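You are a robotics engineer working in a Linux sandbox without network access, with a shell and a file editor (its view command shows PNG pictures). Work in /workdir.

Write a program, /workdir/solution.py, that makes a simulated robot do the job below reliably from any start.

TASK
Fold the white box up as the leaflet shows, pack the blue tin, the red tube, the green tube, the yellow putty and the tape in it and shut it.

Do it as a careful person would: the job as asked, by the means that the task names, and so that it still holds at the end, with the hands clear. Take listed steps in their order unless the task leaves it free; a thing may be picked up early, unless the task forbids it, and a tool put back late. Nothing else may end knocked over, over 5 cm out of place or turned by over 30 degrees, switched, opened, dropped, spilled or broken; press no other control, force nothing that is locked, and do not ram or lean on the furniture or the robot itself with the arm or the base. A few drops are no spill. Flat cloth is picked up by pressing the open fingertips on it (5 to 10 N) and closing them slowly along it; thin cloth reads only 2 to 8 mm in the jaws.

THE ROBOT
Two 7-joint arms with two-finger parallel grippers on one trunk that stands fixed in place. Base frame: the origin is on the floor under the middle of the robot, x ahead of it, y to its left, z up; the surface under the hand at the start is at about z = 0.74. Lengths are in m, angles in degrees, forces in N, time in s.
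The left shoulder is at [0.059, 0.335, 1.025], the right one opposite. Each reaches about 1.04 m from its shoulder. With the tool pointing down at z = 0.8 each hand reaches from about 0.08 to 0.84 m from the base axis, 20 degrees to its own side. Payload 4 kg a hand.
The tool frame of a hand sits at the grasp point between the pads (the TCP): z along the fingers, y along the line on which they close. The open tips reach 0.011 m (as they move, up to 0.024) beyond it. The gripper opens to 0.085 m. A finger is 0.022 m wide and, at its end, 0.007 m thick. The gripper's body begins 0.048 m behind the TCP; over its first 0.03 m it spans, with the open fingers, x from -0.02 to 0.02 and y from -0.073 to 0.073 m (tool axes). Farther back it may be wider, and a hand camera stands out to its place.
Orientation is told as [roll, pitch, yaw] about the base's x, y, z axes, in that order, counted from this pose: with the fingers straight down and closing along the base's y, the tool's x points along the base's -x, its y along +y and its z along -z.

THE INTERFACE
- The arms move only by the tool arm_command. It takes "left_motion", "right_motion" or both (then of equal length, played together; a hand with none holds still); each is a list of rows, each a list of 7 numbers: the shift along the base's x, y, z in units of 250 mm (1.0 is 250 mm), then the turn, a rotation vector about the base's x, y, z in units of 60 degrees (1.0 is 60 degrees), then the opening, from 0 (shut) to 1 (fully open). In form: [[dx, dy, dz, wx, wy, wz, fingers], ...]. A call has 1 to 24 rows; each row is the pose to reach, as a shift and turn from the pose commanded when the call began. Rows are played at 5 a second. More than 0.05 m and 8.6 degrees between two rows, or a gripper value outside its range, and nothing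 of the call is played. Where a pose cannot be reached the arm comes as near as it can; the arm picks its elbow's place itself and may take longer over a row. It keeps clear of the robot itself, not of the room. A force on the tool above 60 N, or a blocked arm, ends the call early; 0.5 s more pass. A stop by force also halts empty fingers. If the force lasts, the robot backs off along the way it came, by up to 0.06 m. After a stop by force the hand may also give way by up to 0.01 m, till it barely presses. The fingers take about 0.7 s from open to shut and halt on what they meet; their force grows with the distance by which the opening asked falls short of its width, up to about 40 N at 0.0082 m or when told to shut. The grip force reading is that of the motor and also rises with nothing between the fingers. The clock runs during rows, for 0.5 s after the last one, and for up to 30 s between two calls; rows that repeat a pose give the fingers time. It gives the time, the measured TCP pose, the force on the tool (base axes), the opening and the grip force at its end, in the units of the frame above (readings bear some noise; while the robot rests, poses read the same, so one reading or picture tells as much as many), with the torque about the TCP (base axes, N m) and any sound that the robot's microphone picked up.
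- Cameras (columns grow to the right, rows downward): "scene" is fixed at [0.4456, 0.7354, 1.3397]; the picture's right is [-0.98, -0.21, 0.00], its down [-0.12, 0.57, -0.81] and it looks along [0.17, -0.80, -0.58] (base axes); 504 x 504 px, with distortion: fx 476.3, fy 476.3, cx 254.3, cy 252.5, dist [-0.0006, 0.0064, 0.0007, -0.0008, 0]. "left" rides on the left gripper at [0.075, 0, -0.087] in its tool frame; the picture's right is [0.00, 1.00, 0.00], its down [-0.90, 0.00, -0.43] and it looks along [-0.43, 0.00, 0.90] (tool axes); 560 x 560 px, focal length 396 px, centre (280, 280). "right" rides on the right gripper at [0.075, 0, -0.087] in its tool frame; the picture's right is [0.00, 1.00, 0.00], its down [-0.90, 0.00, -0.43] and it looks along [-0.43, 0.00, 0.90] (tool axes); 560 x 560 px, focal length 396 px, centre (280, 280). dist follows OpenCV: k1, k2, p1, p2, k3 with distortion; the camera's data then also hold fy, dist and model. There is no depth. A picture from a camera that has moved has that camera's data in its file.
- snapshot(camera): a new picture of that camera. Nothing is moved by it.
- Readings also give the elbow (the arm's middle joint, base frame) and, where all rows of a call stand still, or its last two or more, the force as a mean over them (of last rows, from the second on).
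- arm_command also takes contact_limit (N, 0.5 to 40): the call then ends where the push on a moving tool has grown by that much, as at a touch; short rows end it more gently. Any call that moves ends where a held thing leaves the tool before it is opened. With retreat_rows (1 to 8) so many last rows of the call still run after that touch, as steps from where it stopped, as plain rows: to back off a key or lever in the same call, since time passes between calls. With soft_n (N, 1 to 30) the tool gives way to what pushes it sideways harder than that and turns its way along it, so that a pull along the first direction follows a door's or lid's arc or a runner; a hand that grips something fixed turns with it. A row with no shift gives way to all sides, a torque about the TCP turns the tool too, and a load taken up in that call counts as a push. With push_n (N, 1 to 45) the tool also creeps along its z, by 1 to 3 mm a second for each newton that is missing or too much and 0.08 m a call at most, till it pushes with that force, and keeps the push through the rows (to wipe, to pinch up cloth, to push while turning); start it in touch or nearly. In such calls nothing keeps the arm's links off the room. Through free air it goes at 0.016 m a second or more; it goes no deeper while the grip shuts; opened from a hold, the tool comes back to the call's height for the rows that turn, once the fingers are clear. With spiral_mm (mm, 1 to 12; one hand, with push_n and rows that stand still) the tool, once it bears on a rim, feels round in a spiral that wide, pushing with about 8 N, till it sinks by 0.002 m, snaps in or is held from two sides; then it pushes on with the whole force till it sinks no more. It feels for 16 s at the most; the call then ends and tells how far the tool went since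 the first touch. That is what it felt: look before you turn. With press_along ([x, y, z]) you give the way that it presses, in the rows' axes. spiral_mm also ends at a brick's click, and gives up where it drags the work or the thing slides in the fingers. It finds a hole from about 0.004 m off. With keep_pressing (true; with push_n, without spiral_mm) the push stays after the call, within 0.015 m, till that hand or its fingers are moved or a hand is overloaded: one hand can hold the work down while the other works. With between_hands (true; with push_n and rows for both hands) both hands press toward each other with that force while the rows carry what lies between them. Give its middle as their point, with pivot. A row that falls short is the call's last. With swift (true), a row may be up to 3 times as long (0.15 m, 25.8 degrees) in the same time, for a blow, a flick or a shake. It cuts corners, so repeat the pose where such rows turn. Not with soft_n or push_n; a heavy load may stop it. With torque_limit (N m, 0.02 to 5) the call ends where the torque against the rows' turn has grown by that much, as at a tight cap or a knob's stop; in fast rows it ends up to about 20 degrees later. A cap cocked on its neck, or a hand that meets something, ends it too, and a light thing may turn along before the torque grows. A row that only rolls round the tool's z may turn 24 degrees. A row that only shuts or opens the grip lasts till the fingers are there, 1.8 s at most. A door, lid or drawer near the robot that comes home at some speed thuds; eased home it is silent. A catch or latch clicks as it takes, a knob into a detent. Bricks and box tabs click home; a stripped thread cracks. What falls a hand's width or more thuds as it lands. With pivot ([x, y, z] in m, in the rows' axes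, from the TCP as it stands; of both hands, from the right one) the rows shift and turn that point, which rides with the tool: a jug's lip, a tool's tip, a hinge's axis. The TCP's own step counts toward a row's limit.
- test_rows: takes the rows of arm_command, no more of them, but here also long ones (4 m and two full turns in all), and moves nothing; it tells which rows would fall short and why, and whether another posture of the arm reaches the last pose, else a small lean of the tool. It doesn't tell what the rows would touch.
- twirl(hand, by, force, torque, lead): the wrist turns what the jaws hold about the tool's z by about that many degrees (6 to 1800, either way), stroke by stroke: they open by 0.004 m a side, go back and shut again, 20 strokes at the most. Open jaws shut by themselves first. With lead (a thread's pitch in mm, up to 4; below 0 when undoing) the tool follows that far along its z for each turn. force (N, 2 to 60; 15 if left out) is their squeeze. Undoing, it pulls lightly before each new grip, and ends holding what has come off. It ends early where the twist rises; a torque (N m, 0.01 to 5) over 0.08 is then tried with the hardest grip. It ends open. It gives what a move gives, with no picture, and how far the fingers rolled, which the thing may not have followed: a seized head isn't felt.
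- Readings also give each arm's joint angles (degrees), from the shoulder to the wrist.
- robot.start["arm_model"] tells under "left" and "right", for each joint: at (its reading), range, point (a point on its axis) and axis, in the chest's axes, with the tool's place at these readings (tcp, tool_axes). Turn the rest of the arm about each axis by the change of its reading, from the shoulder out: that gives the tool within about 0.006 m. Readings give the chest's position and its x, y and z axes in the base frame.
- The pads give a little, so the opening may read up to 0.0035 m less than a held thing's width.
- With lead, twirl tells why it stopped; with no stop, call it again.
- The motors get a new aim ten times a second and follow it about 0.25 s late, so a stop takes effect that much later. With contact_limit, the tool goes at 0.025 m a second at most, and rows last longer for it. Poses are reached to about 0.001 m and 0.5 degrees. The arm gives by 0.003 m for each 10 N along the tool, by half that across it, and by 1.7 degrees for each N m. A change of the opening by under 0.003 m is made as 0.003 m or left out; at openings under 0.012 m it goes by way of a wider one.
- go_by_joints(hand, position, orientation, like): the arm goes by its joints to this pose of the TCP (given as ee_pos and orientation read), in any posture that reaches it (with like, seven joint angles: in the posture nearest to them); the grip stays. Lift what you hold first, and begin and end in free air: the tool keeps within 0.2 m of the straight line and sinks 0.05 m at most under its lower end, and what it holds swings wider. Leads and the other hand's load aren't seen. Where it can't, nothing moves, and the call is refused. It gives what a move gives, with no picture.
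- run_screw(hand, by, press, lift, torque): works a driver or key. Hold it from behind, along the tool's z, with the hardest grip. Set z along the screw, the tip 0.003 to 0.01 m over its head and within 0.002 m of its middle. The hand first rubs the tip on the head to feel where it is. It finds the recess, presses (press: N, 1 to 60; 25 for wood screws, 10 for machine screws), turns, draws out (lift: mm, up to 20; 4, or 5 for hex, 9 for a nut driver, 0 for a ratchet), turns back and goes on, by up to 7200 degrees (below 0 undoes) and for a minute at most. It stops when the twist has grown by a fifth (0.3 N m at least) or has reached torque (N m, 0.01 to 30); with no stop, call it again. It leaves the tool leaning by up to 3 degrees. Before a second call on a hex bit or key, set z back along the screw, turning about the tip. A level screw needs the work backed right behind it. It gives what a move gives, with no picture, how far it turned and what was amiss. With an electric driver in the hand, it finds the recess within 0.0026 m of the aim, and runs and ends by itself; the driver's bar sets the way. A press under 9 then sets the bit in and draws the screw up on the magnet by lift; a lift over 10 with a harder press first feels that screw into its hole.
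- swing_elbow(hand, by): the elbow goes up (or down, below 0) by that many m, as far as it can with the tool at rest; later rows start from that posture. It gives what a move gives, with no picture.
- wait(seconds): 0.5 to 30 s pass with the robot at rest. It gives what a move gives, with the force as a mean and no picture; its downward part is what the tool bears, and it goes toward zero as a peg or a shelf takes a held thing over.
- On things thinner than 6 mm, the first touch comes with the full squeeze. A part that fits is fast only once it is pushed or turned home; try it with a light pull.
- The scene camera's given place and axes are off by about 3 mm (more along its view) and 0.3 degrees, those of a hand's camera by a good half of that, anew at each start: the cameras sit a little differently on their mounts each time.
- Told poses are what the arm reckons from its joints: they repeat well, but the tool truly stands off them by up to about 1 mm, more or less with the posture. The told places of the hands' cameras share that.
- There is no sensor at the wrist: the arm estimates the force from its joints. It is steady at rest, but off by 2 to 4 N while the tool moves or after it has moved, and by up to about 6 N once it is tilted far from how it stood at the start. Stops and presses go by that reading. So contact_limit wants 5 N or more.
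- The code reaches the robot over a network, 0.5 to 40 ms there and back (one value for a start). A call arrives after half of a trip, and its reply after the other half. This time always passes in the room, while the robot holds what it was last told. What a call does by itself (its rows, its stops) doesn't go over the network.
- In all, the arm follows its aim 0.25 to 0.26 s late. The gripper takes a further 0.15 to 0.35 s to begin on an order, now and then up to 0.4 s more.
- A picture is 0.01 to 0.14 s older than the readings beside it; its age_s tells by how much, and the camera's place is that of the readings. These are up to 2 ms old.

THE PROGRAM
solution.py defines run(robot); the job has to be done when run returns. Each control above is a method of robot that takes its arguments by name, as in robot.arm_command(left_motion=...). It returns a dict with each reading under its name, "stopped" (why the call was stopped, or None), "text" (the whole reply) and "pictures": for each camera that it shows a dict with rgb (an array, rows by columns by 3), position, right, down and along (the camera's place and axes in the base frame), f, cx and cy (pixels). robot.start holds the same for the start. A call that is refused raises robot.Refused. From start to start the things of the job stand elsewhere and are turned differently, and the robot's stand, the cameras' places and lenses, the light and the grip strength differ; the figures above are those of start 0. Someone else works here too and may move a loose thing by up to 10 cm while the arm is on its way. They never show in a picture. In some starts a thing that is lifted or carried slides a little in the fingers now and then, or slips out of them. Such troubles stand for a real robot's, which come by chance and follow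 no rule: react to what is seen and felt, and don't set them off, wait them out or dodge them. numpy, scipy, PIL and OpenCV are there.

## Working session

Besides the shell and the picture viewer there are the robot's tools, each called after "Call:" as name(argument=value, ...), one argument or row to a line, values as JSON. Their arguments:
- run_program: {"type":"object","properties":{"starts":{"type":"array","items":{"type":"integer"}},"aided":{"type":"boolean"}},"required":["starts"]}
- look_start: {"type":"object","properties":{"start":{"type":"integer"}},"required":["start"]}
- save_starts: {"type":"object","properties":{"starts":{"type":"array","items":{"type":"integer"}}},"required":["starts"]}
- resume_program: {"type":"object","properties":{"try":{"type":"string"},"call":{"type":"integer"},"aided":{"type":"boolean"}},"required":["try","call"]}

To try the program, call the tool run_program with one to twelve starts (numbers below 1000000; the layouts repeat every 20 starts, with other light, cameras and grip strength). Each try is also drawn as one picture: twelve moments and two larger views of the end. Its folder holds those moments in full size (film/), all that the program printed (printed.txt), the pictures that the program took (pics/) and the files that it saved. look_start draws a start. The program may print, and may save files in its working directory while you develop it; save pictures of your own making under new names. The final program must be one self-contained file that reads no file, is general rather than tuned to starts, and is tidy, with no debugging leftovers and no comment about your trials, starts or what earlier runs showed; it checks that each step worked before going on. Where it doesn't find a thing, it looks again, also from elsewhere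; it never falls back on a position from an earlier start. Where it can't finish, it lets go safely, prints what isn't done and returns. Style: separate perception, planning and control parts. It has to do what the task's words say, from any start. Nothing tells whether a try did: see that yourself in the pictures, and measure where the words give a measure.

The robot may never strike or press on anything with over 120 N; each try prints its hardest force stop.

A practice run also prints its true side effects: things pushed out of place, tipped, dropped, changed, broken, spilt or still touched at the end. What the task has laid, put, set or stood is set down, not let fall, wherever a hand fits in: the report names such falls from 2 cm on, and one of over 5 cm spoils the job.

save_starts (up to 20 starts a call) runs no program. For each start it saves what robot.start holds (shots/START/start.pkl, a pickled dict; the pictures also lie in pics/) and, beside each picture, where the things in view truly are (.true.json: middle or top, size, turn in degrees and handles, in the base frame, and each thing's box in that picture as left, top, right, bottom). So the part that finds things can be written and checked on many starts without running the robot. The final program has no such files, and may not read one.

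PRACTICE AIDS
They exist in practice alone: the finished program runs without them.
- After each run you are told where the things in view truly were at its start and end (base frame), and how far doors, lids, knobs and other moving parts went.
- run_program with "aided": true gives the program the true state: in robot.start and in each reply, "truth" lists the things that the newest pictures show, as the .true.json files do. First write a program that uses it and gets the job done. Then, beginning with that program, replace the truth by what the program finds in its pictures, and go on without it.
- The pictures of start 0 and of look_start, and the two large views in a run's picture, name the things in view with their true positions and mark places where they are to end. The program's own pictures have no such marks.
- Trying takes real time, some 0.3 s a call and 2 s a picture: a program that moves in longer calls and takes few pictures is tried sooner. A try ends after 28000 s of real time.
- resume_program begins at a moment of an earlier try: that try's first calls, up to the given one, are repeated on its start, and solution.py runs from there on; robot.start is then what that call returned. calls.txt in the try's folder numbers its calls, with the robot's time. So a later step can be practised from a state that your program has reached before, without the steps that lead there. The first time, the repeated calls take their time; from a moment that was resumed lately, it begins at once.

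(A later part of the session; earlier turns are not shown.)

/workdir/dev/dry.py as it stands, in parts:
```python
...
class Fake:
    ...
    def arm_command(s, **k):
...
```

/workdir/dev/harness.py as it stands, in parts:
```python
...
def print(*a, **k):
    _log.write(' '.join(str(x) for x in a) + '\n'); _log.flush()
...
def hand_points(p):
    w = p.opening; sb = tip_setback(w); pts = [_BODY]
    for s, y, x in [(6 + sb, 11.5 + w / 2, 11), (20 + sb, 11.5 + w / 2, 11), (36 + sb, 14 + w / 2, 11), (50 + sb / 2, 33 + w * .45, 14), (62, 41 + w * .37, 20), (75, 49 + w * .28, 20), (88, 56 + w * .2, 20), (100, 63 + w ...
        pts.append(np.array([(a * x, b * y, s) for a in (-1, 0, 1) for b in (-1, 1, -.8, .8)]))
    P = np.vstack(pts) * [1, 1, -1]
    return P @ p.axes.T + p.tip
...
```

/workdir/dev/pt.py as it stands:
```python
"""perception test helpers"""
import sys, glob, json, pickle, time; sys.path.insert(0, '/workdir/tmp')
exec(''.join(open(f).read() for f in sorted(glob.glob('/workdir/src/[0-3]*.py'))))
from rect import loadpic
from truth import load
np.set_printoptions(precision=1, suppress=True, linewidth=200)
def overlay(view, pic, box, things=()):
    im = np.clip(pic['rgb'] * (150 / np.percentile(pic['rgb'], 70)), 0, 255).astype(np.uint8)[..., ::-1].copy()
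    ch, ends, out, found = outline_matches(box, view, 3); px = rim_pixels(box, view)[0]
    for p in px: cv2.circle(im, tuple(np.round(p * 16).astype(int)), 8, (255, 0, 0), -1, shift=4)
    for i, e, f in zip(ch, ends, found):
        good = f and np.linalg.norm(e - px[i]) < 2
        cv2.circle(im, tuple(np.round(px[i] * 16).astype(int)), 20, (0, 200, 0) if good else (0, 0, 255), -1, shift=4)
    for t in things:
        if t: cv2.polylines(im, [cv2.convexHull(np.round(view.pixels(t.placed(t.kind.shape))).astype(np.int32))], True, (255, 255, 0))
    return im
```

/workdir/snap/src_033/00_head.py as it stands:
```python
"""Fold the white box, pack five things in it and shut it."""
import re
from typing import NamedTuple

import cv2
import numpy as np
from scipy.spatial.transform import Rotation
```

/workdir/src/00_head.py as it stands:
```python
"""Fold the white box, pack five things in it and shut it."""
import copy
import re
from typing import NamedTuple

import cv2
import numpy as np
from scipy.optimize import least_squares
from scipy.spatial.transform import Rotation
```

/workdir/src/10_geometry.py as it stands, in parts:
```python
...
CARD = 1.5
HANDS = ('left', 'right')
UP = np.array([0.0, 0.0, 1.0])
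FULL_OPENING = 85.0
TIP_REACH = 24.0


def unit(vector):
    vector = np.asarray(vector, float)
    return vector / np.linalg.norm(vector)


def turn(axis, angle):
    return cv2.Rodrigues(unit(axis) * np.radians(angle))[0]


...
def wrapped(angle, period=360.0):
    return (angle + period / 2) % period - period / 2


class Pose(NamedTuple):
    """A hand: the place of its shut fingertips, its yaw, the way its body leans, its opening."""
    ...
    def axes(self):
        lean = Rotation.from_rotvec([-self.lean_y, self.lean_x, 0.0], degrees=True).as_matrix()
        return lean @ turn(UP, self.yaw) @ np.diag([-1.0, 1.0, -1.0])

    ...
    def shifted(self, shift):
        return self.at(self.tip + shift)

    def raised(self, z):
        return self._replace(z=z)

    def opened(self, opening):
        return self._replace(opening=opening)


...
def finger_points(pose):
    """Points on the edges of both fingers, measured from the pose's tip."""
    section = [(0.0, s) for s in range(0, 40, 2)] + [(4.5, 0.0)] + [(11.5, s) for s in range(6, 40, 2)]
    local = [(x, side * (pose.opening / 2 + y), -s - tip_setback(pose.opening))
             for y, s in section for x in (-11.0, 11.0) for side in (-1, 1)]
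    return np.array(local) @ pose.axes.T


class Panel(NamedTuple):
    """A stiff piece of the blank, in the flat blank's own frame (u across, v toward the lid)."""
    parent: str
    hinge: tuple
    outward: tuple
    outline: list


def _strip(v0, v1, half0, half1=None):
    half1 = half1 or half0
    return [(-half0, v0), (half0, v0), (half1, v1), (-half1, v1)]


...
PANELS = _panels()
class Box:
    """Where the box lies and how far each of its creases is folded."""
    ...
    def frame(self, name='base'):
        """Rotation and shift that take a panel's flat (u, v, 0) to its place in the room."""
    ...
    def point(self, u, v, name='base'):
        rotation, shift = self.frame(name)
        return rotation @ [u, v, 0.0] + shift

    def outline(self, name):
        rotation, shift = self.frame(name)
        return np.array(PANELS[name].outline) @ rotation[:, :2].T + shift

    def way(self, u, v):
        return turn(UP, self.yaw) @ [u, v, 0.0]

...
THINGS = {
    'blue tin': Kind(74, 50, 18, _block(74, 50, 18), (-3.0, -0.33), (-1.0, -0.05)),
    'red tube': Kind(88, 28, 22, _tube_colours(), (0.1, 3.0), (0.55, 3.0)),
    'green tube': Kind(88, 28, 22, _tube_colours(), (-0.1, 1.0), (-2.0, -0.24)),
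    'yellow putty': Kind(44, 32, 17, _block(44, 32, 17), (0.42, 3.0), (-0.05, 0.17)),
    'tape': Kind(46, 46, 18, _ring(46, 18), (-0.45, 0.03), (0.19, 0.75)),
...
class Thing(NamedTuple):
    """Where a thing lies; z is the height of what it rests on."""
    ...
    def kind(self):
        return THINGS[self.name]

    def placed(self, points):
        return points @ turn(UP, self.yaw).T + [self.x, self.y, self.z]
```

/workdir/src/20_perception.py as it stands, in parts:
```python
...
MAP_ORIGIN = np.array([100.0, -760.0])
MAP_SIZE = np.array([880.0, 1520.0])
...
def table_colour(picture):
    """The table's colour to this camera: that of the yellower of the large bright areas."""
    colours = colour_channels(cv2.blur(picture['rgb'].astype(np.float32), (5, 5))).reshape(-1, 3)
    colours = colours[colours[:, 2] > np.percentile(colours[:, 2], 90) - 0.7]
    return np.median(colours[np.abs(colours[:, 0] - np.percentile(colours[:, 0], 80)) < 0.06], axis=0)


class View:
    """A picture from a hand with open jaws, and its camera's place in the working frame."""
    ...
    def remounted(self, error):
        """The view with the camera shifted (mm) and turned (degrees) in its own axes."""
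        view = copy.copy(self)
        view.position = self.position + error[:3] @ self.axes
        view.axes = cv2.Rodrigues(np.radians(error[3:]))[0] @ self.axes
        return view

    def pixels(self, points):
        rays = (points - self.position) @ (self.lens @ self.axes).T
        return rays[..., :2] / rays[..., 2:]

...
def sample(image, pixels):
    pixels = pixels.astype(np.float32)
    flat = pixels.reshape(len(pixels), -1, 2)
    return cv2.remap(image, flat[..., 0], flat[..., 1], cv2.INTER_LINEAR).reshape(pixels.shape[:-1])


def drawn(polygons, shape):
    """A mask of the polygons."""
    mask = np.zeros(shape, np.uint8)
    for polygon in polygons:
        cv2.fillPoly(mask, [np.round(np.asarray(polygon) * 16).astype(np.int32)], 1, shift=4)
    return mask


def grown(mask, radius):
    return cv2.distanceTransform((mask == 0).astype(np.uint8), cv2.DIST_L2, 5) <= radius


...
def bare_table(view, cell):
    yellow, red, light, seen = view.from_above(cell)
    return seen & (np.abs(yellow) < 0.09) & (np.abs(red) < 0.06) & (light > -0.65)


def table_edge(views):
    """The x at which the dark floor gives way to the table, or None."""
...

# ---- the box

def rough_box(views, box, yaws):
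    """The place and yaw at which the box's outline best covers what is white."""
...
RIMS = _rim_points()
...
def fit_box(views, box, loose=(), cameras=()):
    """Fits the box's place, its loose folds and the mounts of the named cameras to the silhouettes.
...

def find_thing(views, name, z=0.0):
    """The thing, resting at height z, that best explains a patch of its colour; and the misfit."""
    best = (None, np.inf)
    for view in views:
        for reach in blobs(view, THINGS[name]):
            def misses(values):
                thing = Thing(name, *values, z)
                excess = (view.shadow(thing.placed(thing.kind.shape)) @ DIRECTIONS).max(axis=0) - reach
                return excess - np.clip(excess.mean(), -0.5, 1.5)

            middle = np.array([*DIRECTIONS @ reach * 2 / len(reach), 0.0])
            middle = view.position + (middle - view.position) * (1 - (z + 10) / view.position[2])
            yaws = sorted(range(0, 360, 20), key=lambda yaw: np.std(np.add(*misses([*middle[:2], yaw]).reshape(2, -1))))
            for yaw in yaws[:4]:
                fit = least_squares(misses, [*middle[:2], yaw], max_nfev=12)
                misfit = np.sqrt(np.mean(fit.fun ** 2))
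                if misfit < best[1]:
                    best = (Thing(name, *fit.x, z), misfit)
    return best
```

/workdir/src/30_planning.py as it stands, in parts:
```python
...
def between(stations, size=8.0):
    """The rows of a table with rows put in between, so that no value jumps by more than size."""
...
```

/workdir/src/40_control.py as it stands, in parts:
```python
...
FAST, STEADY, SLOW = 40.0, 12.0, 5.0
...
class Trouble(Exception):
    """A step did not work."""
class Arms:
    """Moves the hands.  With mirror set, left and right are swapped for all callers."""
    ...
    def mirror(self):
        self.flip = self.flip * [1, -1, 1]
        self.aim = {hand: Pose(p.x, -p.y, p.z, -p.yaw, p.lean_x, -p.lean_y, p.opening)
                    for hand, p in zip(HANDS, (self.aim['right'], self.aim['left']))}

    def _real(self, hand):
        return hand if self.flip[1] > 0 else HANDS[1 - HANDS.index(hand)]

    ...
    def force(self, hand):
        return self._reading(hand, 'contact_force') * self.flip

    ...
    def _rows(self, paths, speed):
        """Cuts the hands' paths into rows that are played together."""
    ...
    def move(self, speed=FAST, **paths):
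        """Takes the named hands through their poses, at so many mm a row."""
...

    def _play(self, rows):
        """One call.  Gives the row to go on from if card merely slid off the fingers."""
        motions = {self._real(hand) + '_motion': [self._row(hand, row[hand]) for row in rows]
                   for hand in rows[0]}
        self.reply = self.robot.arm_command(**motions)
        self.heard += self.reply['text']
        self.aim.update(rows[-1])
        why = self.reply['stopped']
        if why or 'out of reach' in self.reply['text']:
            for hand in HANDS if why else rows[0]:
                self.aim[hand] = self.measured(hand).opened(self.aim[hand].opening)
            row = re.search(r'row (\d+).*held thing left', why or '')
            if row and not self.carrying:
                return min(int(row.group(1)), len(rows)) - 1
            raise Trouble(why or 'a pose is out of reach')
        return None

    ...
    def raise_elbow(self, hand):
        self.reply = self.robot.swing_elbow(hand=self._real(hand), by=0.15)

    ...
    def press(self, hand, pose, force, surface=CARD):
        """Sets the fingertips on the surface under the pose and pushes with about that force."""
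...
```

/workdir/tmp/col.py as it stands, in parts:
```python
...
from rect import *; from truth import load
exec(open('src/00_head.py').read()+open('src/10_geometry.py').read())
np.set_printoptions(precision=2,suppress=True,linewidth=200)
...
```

View /workdir/tmp/m.png

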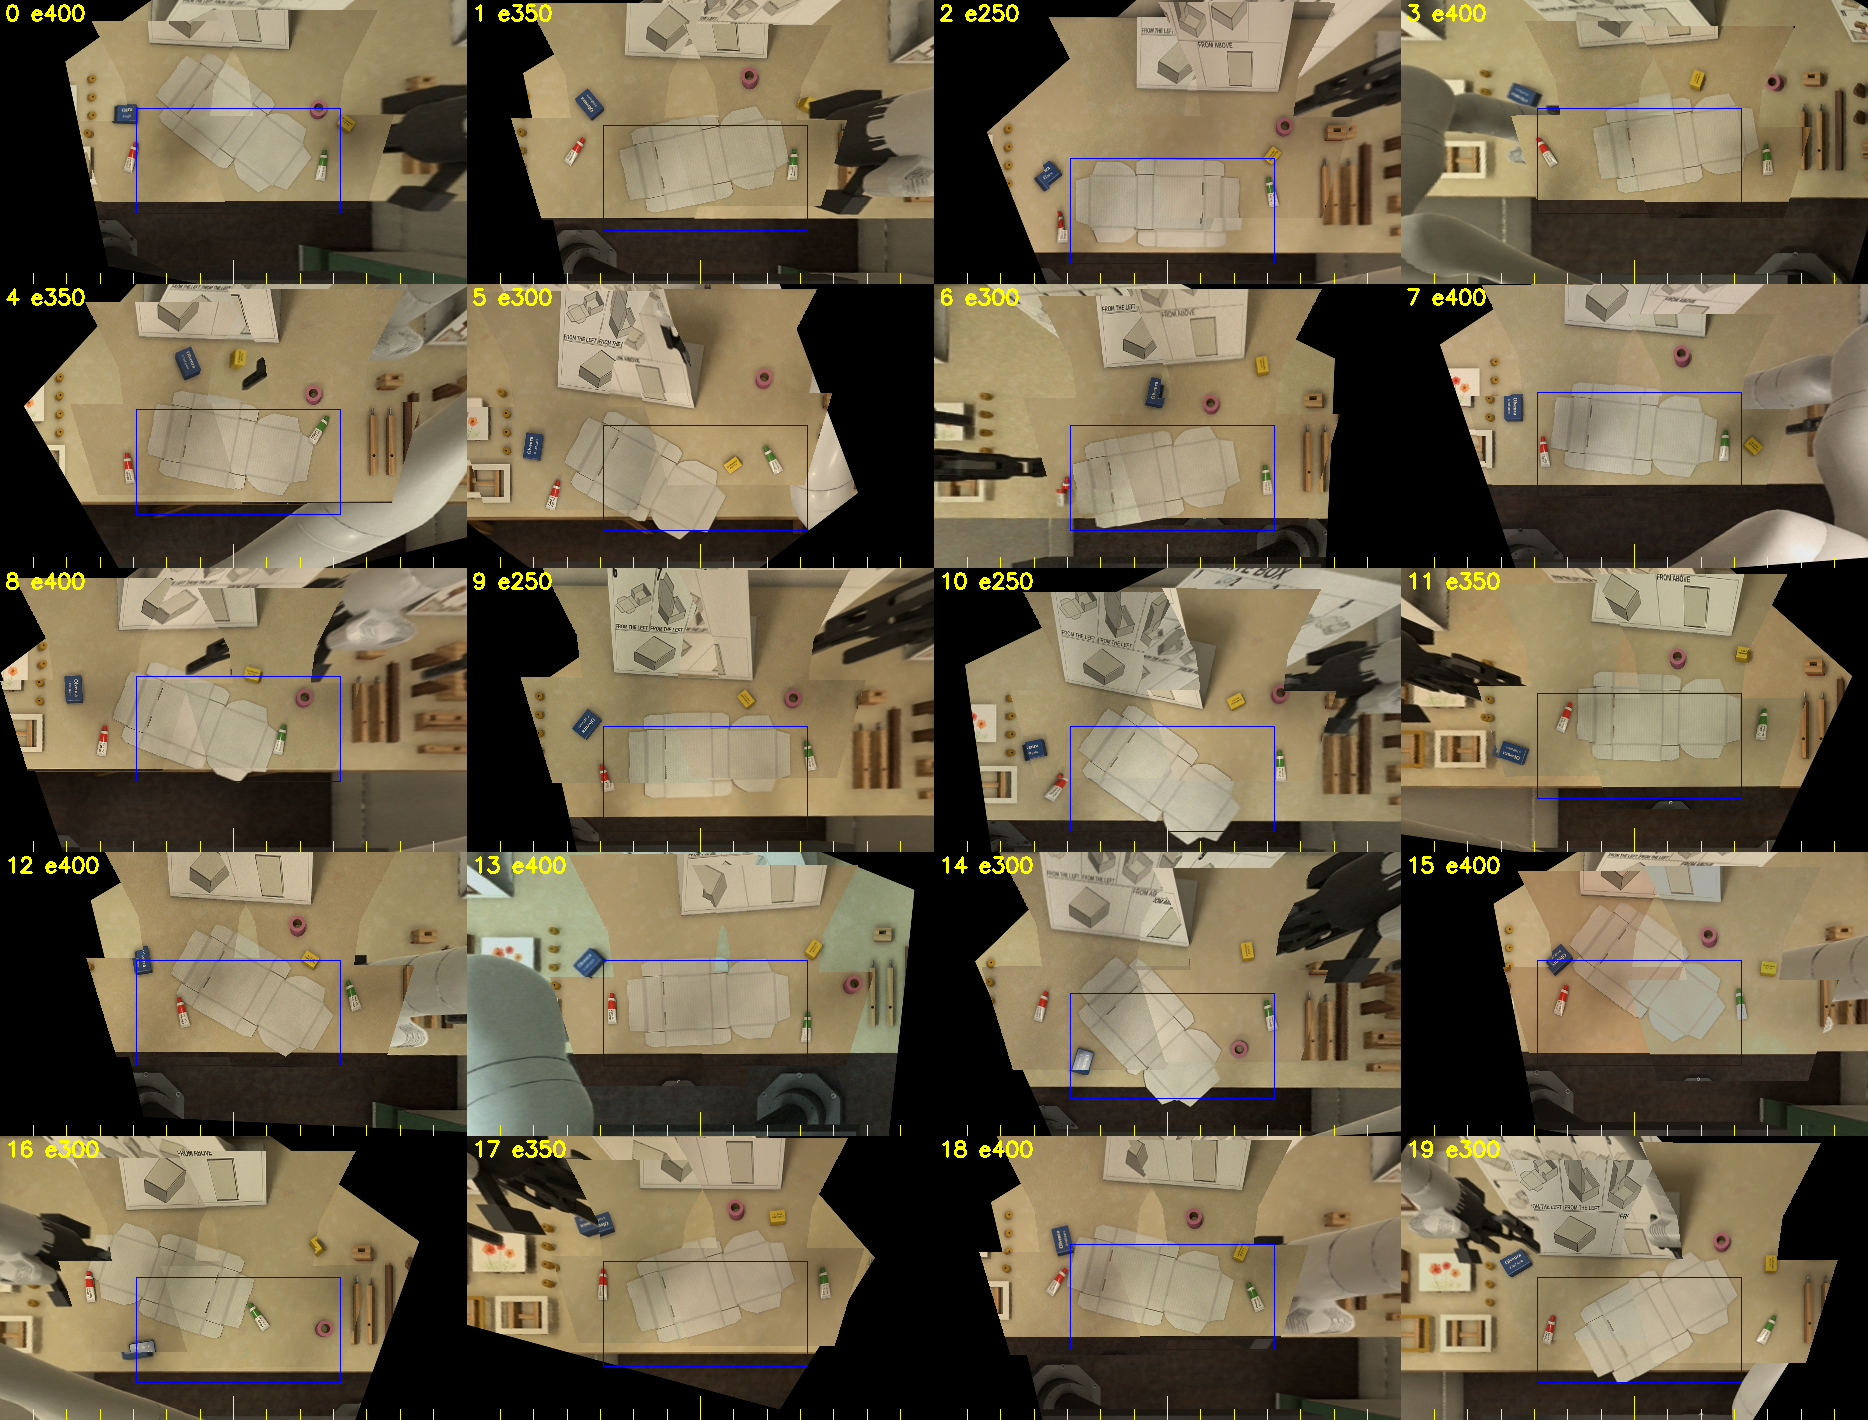

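```bash
cd /workdir
python3 - <<'EOF'
p='src/10_geometry.py'; s=open(p).read()
s=s.replace('''TIP_REACH = 24.0
''','''TIP_REACH = 24.0
WRIST_BACK = 333.5
SIDE = {'left': 1, 'right': -1}
''')
s=s.replace('''class Panel(NamedTuple):''','''def hand_points(pose):
    """Points on the outside of the hand above its fingers, in the room."""
    wide = pose.opening / 2
    section = [(14, 33 + 0.9 * wide, 52), (20, 49 + 0.55 * wide, 75), (20, 63 + 0.2 * wide, 100), (35, 35, 80)]
    local = [(x * a, y * b, -s) for x, y, s in section for a in (-1, 1) for b in (-1, 1)]
    local += [(x, y, -98) for x in (-65, 60, 97) for y in (-25, 0, 25)]
    return np.array(local) @ pose.axes.T + pose.tip


class Panel(NamedTuple):''')
s=s.replace('''    def way(self, u, v):''','''    def footprint(self):
        return [self.outline(name)[:, :2] for name in PANELS]

    def way(self, u, v):''')
s=s.replace('''        return points @ turn(UP, self.yaw).T + [self.x, self.y, self.z]
''','''        return points @ turn(UP, self.yaw).T + [self.x, self.y, self.z]

    def footprint(self):
        corners = np.array([(1, 1, 0), (-1, 1, 0), (-1, -1, 0), (1, -1, 0)])
        return self.placed(corners * [self.kind.length / 2, self.kind.width / 2, 0])[:, :2]
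''')
open(p,'w').write(s)

p='src/20_perception.py'; s=open(p).read()
s=s.replace('''    def pixels(self, points):''','''    def mirrored(self):
        view = copy.copy(self)
        view.position, view.axes = self.position * [1, -1, 1], self.axes * [1, -1, 1]
        return view

    def pixels(self, points):''')
s=s.replace('''def grown(mask, radius):
    return cv2.distanceTransform((mask == 0).astype(np.uint8), cv2.DIST_L2, 5) <= radius
''','''def distances(mask):
    return cv2.distanceTransform((mask == 0).astype(np.uint8), cv2.DIST_L2, 5)


def grown(mask, radius):
    return distances(mask) <= radius


def mapped(polygons):
    """A map of polygons on the table."""
    return drawn([polygon - MAP_ORIGIN for polygon in polygons], MAP_SIZE[::-1].astype(int))
''')
s=s.replace('''# ---- the box
''','''def taken_ground(views, box, things):
    """A map of all that is not known to be table, leaving out the box and the things."""
    free = np.any([bare_table(view, 1) for view in views], axis=0)
    free |= grown(mapped(box.footprint()), 8) | grown(mapped([thing.footprint() for thing in things]), 16)
    return cv2.morphologyEx((~free).astype(np.uint8), cv2.MORPH_OPEN, np.ones((7, 7)))


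# ---- the box
''')
s=s.replace('''def find_thing(views, name, z=0.0):
    """The thing, resting at height z, that best explains a patch of its colour; and the misfit."""
    best = (None, np.inf)''','''def find_thing(views, name, z=0.0):
    """The thing, resting at height z, that best explains a patch of its colour, or None."""
    best = (None, 1.4)''')
s=s.replace('''                    best = (Thing(name, *fit.x, z), misfit)
    return best
''','''                    best = (Thing(name, *fit.x, z), misfit)
    return best[0]
''')
open(p,'w').write(s)

p='src/30_planning.py'; s=open(p).read()
s=s.rstrip()+'''


# ---- reach

def stretch(hand, pose):
    """The distance from the shoulder to the wrist."""
    return np.linalg.norm(pose.tip - pose.axes[:, 2] * WRIST_BACK - [59, 335 * SIDE[hand], 285])


def in_reach(hand, pose):
    return 270 < stretch(hand, pose) < 712 and abs(pose.yaw - 130 * SIDE[hand]) <= 135


def reaching(hand, pose):
    """The pose, leaning toward the shoulder as far as it must to be in reach."""
    toward = unit([59 - pose.x, 335 * SIDE[hand] - pose.y]) * 2
    for _ in range(25):
        if stretch(hand, pose) > 700:
            pose = pose._replace(lean_x=pose.lean_x + toward[0], lean_y=pose.lean_y + toward[1])
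    return pose


# ---- picking and placing

class Grip(NamedTuple):
    """How a hand holds a thing: its turn against the thing, and its lean in the thing's frame."""
    hand: str
    turn: float
    lean: tuple = (0, 0)

    def width(self, thing):
        if 'tube' in thing.name:
            return 21.0
        return thing.kind.length if self.turn % 180 == 90 else thing.kind.width

    def pose(self, thing, gap=0.0):
        """The hand at the thing, with so much gap on either side of it."""
        width, middle = self.width(thing), 130 * SIDE[self.hand]
        x, y, _ = thing.placed(np.array([16.0 if 'tube' in thing.name else 0.0, 0, 0]))
        lean = turn(UP, thing.yaw)[:2, :2] @ self.lean
        pose = Pose(x, y, 0, middle + wrapped(thing.yaw + self.turn - middle), *lean, width)
        low = finger_points(pose.opened(width - 3))[:, 2].min()
        return pose.raised(thing.z + 4 - low).opened(min(width + 2 * gap, FULL_OPENING))


def grips(thing, turns, leaning):
    """The grips that reach the thing, the most upright first."""
    leans = [(along, across) for along in (0, 9, -9, 18, -18, 28, -28) for across in (0, 7, -7)] if leaning else [(0, 0)]
    found = []
    for hand in HANDS:
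        for spin in turns:
            options = [Grip(hand, spin, tuple(turn(UP, spin)[:2, :2] @ lean)) for lean in leans]
            found += [grip for grip in options if in_reach(hand, grip.pose(thing).shifted(UP * 30))][:1]
    return sorted(found, key=lambda grip: (np.hypot(*grip.lean) // 4, -SIDE[grip.hand] * thing.y,
                                           abs(grip.pose(thing).yaw - 160 * SIDE[grip.hand])))


def room_for(pose, ground, box):
    """Whether the fingers keep off the taken ground, and the hand off the box."""
    fingers = finger_points(pose) + pose.tip
    walls = np.vstack([RIMS[name][:, 0] @ box.frame(name)[0].T + box.frame(name)[1] for name in PANELS])
    return (sample(ground, fingers[fingers[:, 2] < 26, :2] - MAP_ORIGIN).min() > 2
            and np.linalg.norm(hand_points(pose)[:, None] - walls, axis=2).min() > 14)


def plan_carry(thing, goals, turns, leaning, ground, box):
    """The first of the goals to which a grip can take the thing: the grip, the gap for its jaws, the goal."""
    options = []
    for grip in grips(thing, turns, leaning):
        options += [(grip, gap) for gap in (12, 8, 5) if room_for(grip.pose(thing, gap), ground, box)][:1]
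    for goal in goals:
        for grip, gap in options:
            if in_reach(grip.hand, grip.pose(goal).shifted(UP * 60)):
                return grip, gap, goal
    return None


def work_zone(box, flat, tray):
    """A map of the table that the box and the fingers will pass over."""
    way = [Box(*(np.array([box.x, box.y, box.yaw]) + share * np.array(
        [flat.x - box.x, flat.y - box.y, wrapped(flat.yaw - box.yaw)]))) for share in np.linspace(0, 1, 12)]
    scoops = [np.array([stand.point(u, v)[:2] for u, v in _strip(0, end, 25)]) for stand, end in ((flat, -235), (tray, 365))]
    return (grown(mapped([polygon for stage in way for polygon in stage.footprint()]), 10)
            | grown(mapped(flat.footprint() + tray.footprint()[:1] + tray.footprint()[4:7] + scoops
                           + [tray.outline('far wing')[:, :2]]), 32))


def parking_places(thing, ground, zone, edge):
    """Free places for the thing within easy reach, the nearest first."""
    radius = np.hypot(thing.kind.length, thing.kind.width) / 2
    spots = np.array([(x, y) for x in np.arange(edge + 70, 780, 12) for y in np.arange(-560, 561, 12)])
    free = (sample(ground, spots - MAP_ORIGIN) > radius + 16) & (np.hypot(spots[:, 0] - 59, abs(spots[:, 1]) - 335) < 670)
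    spots = sorted(spots[free], key=lambda spot: np.hypot(spot[0] - thing.x, spot[1] - thing.y))
    period = 360 if 'tube' in thing.name else 180
    yaw = thing.yaw - np.clip(wrapped(thing.yaw, period), -120, 120)
    places = (Thing(thing.name, x, y, yaw) for x, y in spots)
    return (place for place in places if not lies_in(place, zone, 6))


def lies_in(thing, zone, margin=0.0):
    spots = np.mgrid[-1:1:9j, -1:1:5j, 0:0:1j].reshape(3, -1).T
    size = np.array([thing.kind.length, thing.kind.width, 0]) / 2 + margin
    return sample(zone.astype(np.float32), thing.placed(spots * size)[:, :2] - MAP_ORIGIN).any()


'''
open(p,'w').write(s)
EOF
grep -n "PANELS = " -B3 -A3 src/10_geometry.py | head; python3 -c "
exec(open('/workdir/dev/pt.py').read()); print(list(PANELS))"
```

```text
120-    return panels
121-
122-
123:PANELS = _panels()
124-
125-
126-class Box:
['base', 'front wall', 'wall top', 'inner wall', 'back wall', 'lid', 'flap', 'near side', 'near front ear', 'near back ear', 'near wing', 'far side', 'far front ear', 'far back ear', 'far wing']
```

```bash
cd /workdir && python3 - <<'EOF'
p='src/10_geometry.py'; s=open(p).read()
s=s.replace('''    def footprint(self):
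        return [self.outline(name)[:, :2] for name in PANELS]
''','''    def footprint(self, names=PANELS):
        return [self.outline(name)[:, :2] for name in names]
''')
open(p,'w').write(s)
p='src/30_planning.py'; s=open(p).read()
s=s.replace('''mapped(flat.footprint() + tray.footprint()[:1] + tray.footprint()[4:7] + scoops
                           + [tray.outline('far wing')[:, :2]]), 32))''','''mapped(flat.footprint() + tray.footprint(['base', 'lid', 'far wing', 'flap']) + scoops), 32))''')
open(p,'w').write(s)

p='src/40_control.py'; s=open(p).read()
s=s.replace('_real(','real(')
s=s.replace('''    def _play(self, rows):
        """One call.  Gives the row to go on from if card merely slid off the fingers."""''','''    def feel(self, hand, pose, limit):
        """Moves a hand gently to the pose, or as far as it can before it pushes with that force."""
        self._play(self._rows({hand: [pose]}, SLOW), contact_limit=limit)
        return np.linalg.norm(self.aim[hand].tip - pose.tip)

    def _play(self, rows, **options):
        """One call.  Gives the row to go on from if card merely slid off the fingers."""''')
s=s.replace("self.robot.arm_command(**motions)","self.robot.arm_command(**motions, **options)")
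s=s.replace('''            raise Trouble(why or 'a pose is out of reach')''','''            if row or not (why and options):
                raise Trouble(why or 'a pose is out of reach')''')
s=s.rstrip()+'''


class Eyes:
    """Takes pictures with the hand cameras, whose colours and mounts it gets to know."""

    def __init__(self, arms):
        self.arms = arms
        self.table = {}
        self.mounts = {camera: np.zeros(6) for camera in HANDS}

    def view(self, hand):
        camera = self.arms.real(hand)
        picture = self.arms.robot.snapshot(camera=camera)['pictures'][camera]
        if camera not in self.table:
            self.table[camera] = table_colour(picture)
        return View(picture, self.arms.flip, self.table[camera], camera).remounted(self.mounts[camera])

    def views(self):
        return [self.view(hand) for hand in HANDS]


'''
open(p,'w').write(s)
EOF
cat > src/50_job.py <<'EOF'
# ======================================================================================
# The job.  It is written for a lid that lies to the robot's right; else it is mirrored.
# ======================================================================================

OVER, OVER_LID, LOOKING = 75.0, 170.0, 260.0
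HOLD_FORCE = 24.0
AWAY = {'left': 180.0, 'right': -180.0}
OTHER = {'left': 'right', 'right': 'left'}
STATIONS = [(470, 260, 330, 0, -12), (440, 260, 300, 180, 0), (470, 430, 330, 0, -12), (440, 430, 300, 180, 0),
            (540, 130, 300, 0, -20), (440, 130, 300, 180, 0)]
SLOTS = {'blue tin': (18, -35), 'red tube': (22, 17), 'green tube': (22, 55), 'tape': (-47, -21), 'yellow putty': (-49, 34)}
PACKING_TURNS = {'blue tin': (90, 270), 'red tube': (180,), 'green tube': (180,), 'tape': range(0, 360, 30),
                 'yellow putty': (0, 180)}
PARKING_TURNS = PACKING_TURNS | {'blue tin': (0, 180), 'red tube': (0, 180), 'green tube': (0, 180),
                                 'yellow putty': (0, 90, 180, 270)}


class Job:
    """What is known of the table, and the moves that the steps are made of."""

    def __init__(self, robot):
        self.arms = Arms(robot)
        self.eyes = Eyes(self.arms)
        self.box = None
        self.edge = None
        self.ground = None
        self.things = {}
        self.packed = set()
        self.views = []

    @property
    def flat_stand(self):
        return Box(self.edge + 92, 15, 180)

    @property
    def tray_stand(self):
        return Box(self.edge + 108, 85, 180)

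    # ---- small moves

    def lift(self, z=OVER, hands=HANDS):
        aim = self.arms.aim
        low = [hand for hand in hands if aim[hand].z < z - 1]
        if low:
            self.arms.move(STEADY, **{hand: aim[hand].raised(min(z, max(aim[hand].z, OVER))) for hand in low})
        if low and z > OVER:
            self.arms.move(**{hand: reaching(hand, aim[hand].raised(z)) for hand in low})

    def hover(self, z=OVER, **poses):
        """Up to height z, then across to over the poses."""
        self.lift(min(z, OVER_LID), list(poses))
        self.arms.move(**{hand: reaching(hand, pose.raised(z)) for hand, pose in poses.items()})

    def lean_over_edge(self, hand, pose, z):
        """Leans a hand toward the robot in stages, with the elbow kept up and so away from the trunk."""
        for share in (0.3, 0.7, 1.0):
            self.hover(z, **{hand: pose._replace(lean_x=pose.lean_x * share)})
            self.arms.raise_elbow(hand)

    def hold(self, hand, u, v, lean):
        pose = self.box.pose(u, v, 0, AWAY[hand], lean)
        self.hover(**{hand: pose})
        self.arms.press(hand, pose, HOLD_FORCE)

    # ---- looking

    def views_from(self, x, y, z, yaw, lean):
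        self.hover(z, **{hand: Pose(x, y * SIDE[hand], z, yaw * SIDE[hand], lean, 0, FULL_OPENING) for hand in HANDS})
        return self.eyes.views()

    def views_of_box(self):
        box = self.box
        self.hover(LOOKING, left=box.pose(-25, -75, 0, 180, (0, 0), FULL_OPENING),
                   right=box.pose(25, 185, 0, -180, (10, 0), FULL_OPENING))
        for hand in HANDS:
            self.arms.raise_elbow(hand)
        return self.eyes.views()

    def survey(self):
        """Finds the table's edge, the blank, the things and the free ground, and the cameras' errors."""
        views = []
        for count, station in enumerate(STATIONS, 1):
            views += self.views_from(*station)
            if count < 2:
                continue
            self.box, _, share = fit_box(views, rough_box(views, Box(500, 0, 0), range(0, 360, 5)))
            if share > 0.4 and table_edge(views[2::4] + views[3::4]) and all(find_thing(views, name) for name in THINGS):
                break
        else:
            raise Trouble('the blank, the edge of the table or one of the things is not to be seen')
        if abs(wrapped(self.box.yaw)) < 90:
            self.arms.mirror()
            self.box = Box(self.box.x, -self.box.y, 180 - self.box.yaw)
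            views = [view.mirrored() for view in views]
        views += self.views_of_box()
        self.box, self.eyes.mounts, _ = fit_box(views, self.box, cameras=HANDS)
        views = [view.remounted(self.eyes.mounts[view.camera]) for view in views]
        self.edge = table_edge([view for view in views if view.axes[1, 0] < 0])
        self.things = {name: find_thing(views, name) for name in THINGS}
        self.ground = taken_ground(views, self.box, self.things.values())

    def look(self):
        """Finds the box and its folds anew, and any loose thing that is in sight."""
        self.views = self.views_of_box()
        box = rough_box(self.views, self.box, self.box.yaw + np.arange(-24, 25, 4))
        self.box, _, share = fit_box(self.views, box)
        if share < 0.4:
            raise Trouble('the box is not to be seen')
        for name in THINGS.keys() - self.packed:
            self.things[name] = find_thing(self.views, name) or self.things[name]

    def search(self, name):
        for station in STATIONS:
            thing = find_thing(self.views_from(*station), name)
            if thing:
                self.things[name] = thing
                return
        raise Trouble(f'the {name} is not to be seen')

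    # ---- picking and placing

    def room_round(self, name):
        """A map of the distance from anything but the thing itself."""
        return distances(self.ground | mapped([thing.footprint() for thing in self.things.values() if thing.name != name]))

    def parking_plan(self, name):
        thing, room = self.things[name], self.room_round(name)
        if self.packing:
            zone = grown(mapped(self.box.footprint()), 60)
        else:
            zone = work_zone(self.box, self.flat_stand, self.tray_stand)
        return plan_carry(thing, parking_places(thing, room, zone, self.edge), PARKING_TURNS[name], True, room, self.box)

    def packing_plan(self, name):
        x, y, _ = self.box.point(*SLOTS[name])
        goals = [Thing(name, x, y, self.box.yaw + 180, CARD)]
        thing, turns, room = self.things[name], PACKING_TURNS[name], self.room_round(name)
        if name == 'tape':
            plans = (plan_carry(thing._replace(yaw=spin), goals, (0, 180), False, room, self.box) for spin in turns)
            return next(filter(None, plans), None)
        return plan_carry(thing, goals, turns, False, room, self.box)
EOF
```

```text
(no output)
```

```bash
cd /workdir && python3 - <<'EOF'
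p='src/30_planning.py'; s=open(p).read()
i=s.index('def grips(thing')
s=s[:i]+'''class Carry(NamedTuple):
    """A way to take a thing to its goal; gap is the room between each open jaw and the thing."""
    thing: Thing
    goal: Thing
    grip: Grip
    gap: float


def grips(thing, turns, leaning):
    """For each hand and turn, the most upright grip that reaches the thing."""
    leans = [(along, across) for along in (0, 9, -9, 18, -18, 28, -28) for across in (0, 7, -7)] if leaning else [(0, 0)]
    for hand in HANDS:
        for spin in turns:
            options = (Grip(hand, spin, tuple(turn(UP, spin)[:2, :2] @ lean)) for lean in leans)
            yield from islice((grip for grip in options if in_reach(hand, grip.pose(thing).shifted(UP * 30))), 1)


def box_points(box):
    return np.vstack([RIMS[name][:, 0] @ box.frame(name)[0].T + box.frame(name)[1] for name in PANELS])


def room_for(pose, room, box):
    """Whether the fingers keep off whatever lies around, and the hand off the box."""
    fingers = finger_points(pose) + pose.tip
    return (sample(room, fingers[fingers[:, 2] < 26, :2] - MAP_ORIGIN).min() > 2
            and cdist(hand_points(pose), box_points(box)).min() > 10)


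def plan_carry(thing, goals, turns, leaning, room, box):
    """A way to the first of the goals that can be reached, or None."""
    ways_round = [thing._replace(yaw=yaw) for yaw in (0, 30, -30, 60, -60, 90)] if thing.name == 'tape' else [thing]
    options = []
    for start in ways_round:
        for grip in grips(start, turns, leaning):
            options += [(start, grip, gap) for gap in (12, 8, 5) if room_for(grip.pose(start, gap), room, box)][:1]
    options.sort(key=lambda option: (np.hypot(*option[1].lean) // 4, option[2] < 8, -SIDE[option[1].hand] * thing.y,
                                     abs(option[1].pose(option[0]).yaw - 160 * SIDE[option[1].hand])))
    for goal in goals if options else ():
        for start, grip, gap in options:
            if in_reach(grip.hand, grip.pose(goal).shifted(UP * 60)):
                return Carry(start, goal, grip, gap)
    return None


def carry_path(carry, box):
    """Poses that take the thing low over the table, round behind the raised lid, and over the box's walls."""
    start, end = carry.grip.pose(carry.thing), carry.grip.pose(carry.goal)
    corners = [start.tip, end.tip]
    first, last = box.local(start.tip), box.local(end.tip)
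    if box.folds['back wall'] > 10 and first[1] > 130 > last[1]:
        corners[1:1] = [box.point(-150, first[1]), box.point(-150, last[1])]
    places = np.array(between([corner[:2] for corner in corners], 20))
    load = carry.thing.placed(np.mgrid[-1:1:5j, -1:1:3j, 0:0:1j].reshape(3, -1).T
                              * [carry.thing.kind.length / 2, carry.thing.kind.width / 2, 0])
    load = (load - start.tip) @ start.axes
    walls = box_points(box)
    poses = [Pose(*place, start.z, *rest, start.opening)
             for place, rest in zip(places, np.linspace(start[3:6], end[3:6], len(places)))]
    rises = []
    for pose in poses:
        points = np.vstack([load @ pose.axes.T + pose.tip, finger_points(pose)[::8] + pose.tip, hand_points(pose)])
        over = cdist(points[:, :2], walls[:, :2]) < 22
        rises.append(np.max((walls[:, 2] + 9 - points[:, 2:])[over], initial=30.0))
    return [pose.shifted(UP * max(rises[max(k - 1, 0):k + 2])) for k, pose in enumerate(poses)]


'''+s[s.index('def work_zone'):]
s=s.replace("def parking_places(thing, ground, zone, edge):","def parking_places(thing, room, zone, edge):").replace("sample(ground, spots","sample(room, spots")
s=s.replace('''    period = 360 if 'tube' in thing.name else 180
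    yaw = thing.yaw - np.clip(wrapped(thing.yaw, period), -120, 120)
''','''    period = {'red tube': 360, 'green tube': 360, 'tape': None}.get(thing.name, 180)
    yaw = thing.yaw - np.clip(wrapped(thing.yaw, period), -120, 120) if period else 0.0
''')
s=s.replace("sample(zone.astype(np.float32), thing","sample(zone, thing")
s=s.replace('''+ scoops), 32))''','''+ scoops), 32)
            ).astype(np.uint8)''')
s=s.rstrip()+'''


def lies_in_box(thing, box):
    """Whether the thing lies inside the walls, out of the way of the lid's wings and flap."""
    corners = np.array([box.local([*corner, 0]) for corner in thing.footprint()])
    if thing.name == 'tape':
        corners = box.local([thing.x, thing.y, 0]) + 23 * np.array([(1, 1, 0), (-1, -1, 0)])
    return np.abs(corners[:, 0]).max() < 76 and -66 < corners[:, 1].min() and corners[:, 1].max() < 78


'''
open(p,'w').write(s)
p='src/00_head.py'; s=open(p).read()
s=s.replace('import re\n','import re\nfrom itertools import islice\n').replace('from scipy.spatial.transform','from scipy.spatial.distance import cdist\nfrom scipy.spatial.transform')
open(p,'w').write(s)

p='src/50_job.py'; s=open(p).read()
s=s[:s.index('    def parking_plan')]
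s=s.replace("""        self.ground = None
        self.things = {}
        self.packed = set()
""","""        self.ground = None
        self.zone = None
        self.things = {}
""")
s=s.replace("for name in THINGS.keys() - self.packed:","for name in THINGS:")
s=s.replace("""PACKING_TURNS = {'blue tin': (90, 270), 'red tube': (180,), 'green tube': (180,), 'tape': range(0, 360, 30),
                 'yellow putty': (0, 180)}
PARKING_TURNS = PACKING_TURNS | {'blue tin': (0, 180), 'red tube': (0, 180), 'green tube': (0, 180),
                                 'yellow putty': (0, 90, 180, 270)}
""","""PACKING_TURNS = {'blue tin': (90, 270), 'red tube': (180,), 'green tube': (180,)}
""")
s+='''    def parking_plan(self, name):
        thing, room = self.things[name], self.room_round(name)
        turns = (0, 90, 180, 270) if name == 'yellow putty' else (0, 180)
        return plan_carry(thing, parking_places(thing, room, self.zone, self.edge), turns, True, room, self.box)

    def packing_plan(self, name):
        thing = self.things[name]
        x, y, _ = self.box.point(*SLOTS[name])
        goals = [Thing(name, x, y, self.box.yaw - 180 + spin, CARD) for spin in ((0,) if 'tube' in name else (0, 180))]
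        hand_yaws = {'blue tin': 90}.get(name, 180)
        return plan_carry(thing, goals, PACKING_TURNS.get(name, (0, 180)), False, self.room_round(name), self.box)
'''
open(p,'w').write(s)
EOF
```

```text
(no output)
```

```bash
cd /workdir; ls; ls src dev snap; wc -l src/* dev/*.py
```

```text
dev
log.txt
pics
runs
shots
snap
solution.py
src
start0
tmp
dev:
build.sh
dry.py
drystub.py
e1.py
e2.py
e3.py
harness.py
kin.py
lib.py
log.sh
mont.py
pt.py
stages.py

snap:
src_033

src:
00_head.py
10_geometry.py
20_perception.py
30_planning.py
40_control.py
50_job.py
   13 src/00_head.py
  224 src/10_geometry.py
  278 src/20_perception.py
  282 src/30_planning.py
  148 src/40_control.py
  133 src/50_job.py
   66 dev/dry.py
    6 dev/drystub.py
   16 dev/e1.py
    4 dev/e2.py
    8 dev/e3.py
   96 dev/harness.py
   44 dev/kin.py
   90 dev/lib.py
   11 dev/mont.py
   16 dev/pt.py
   55 dev/stages.py
 1490 total
```

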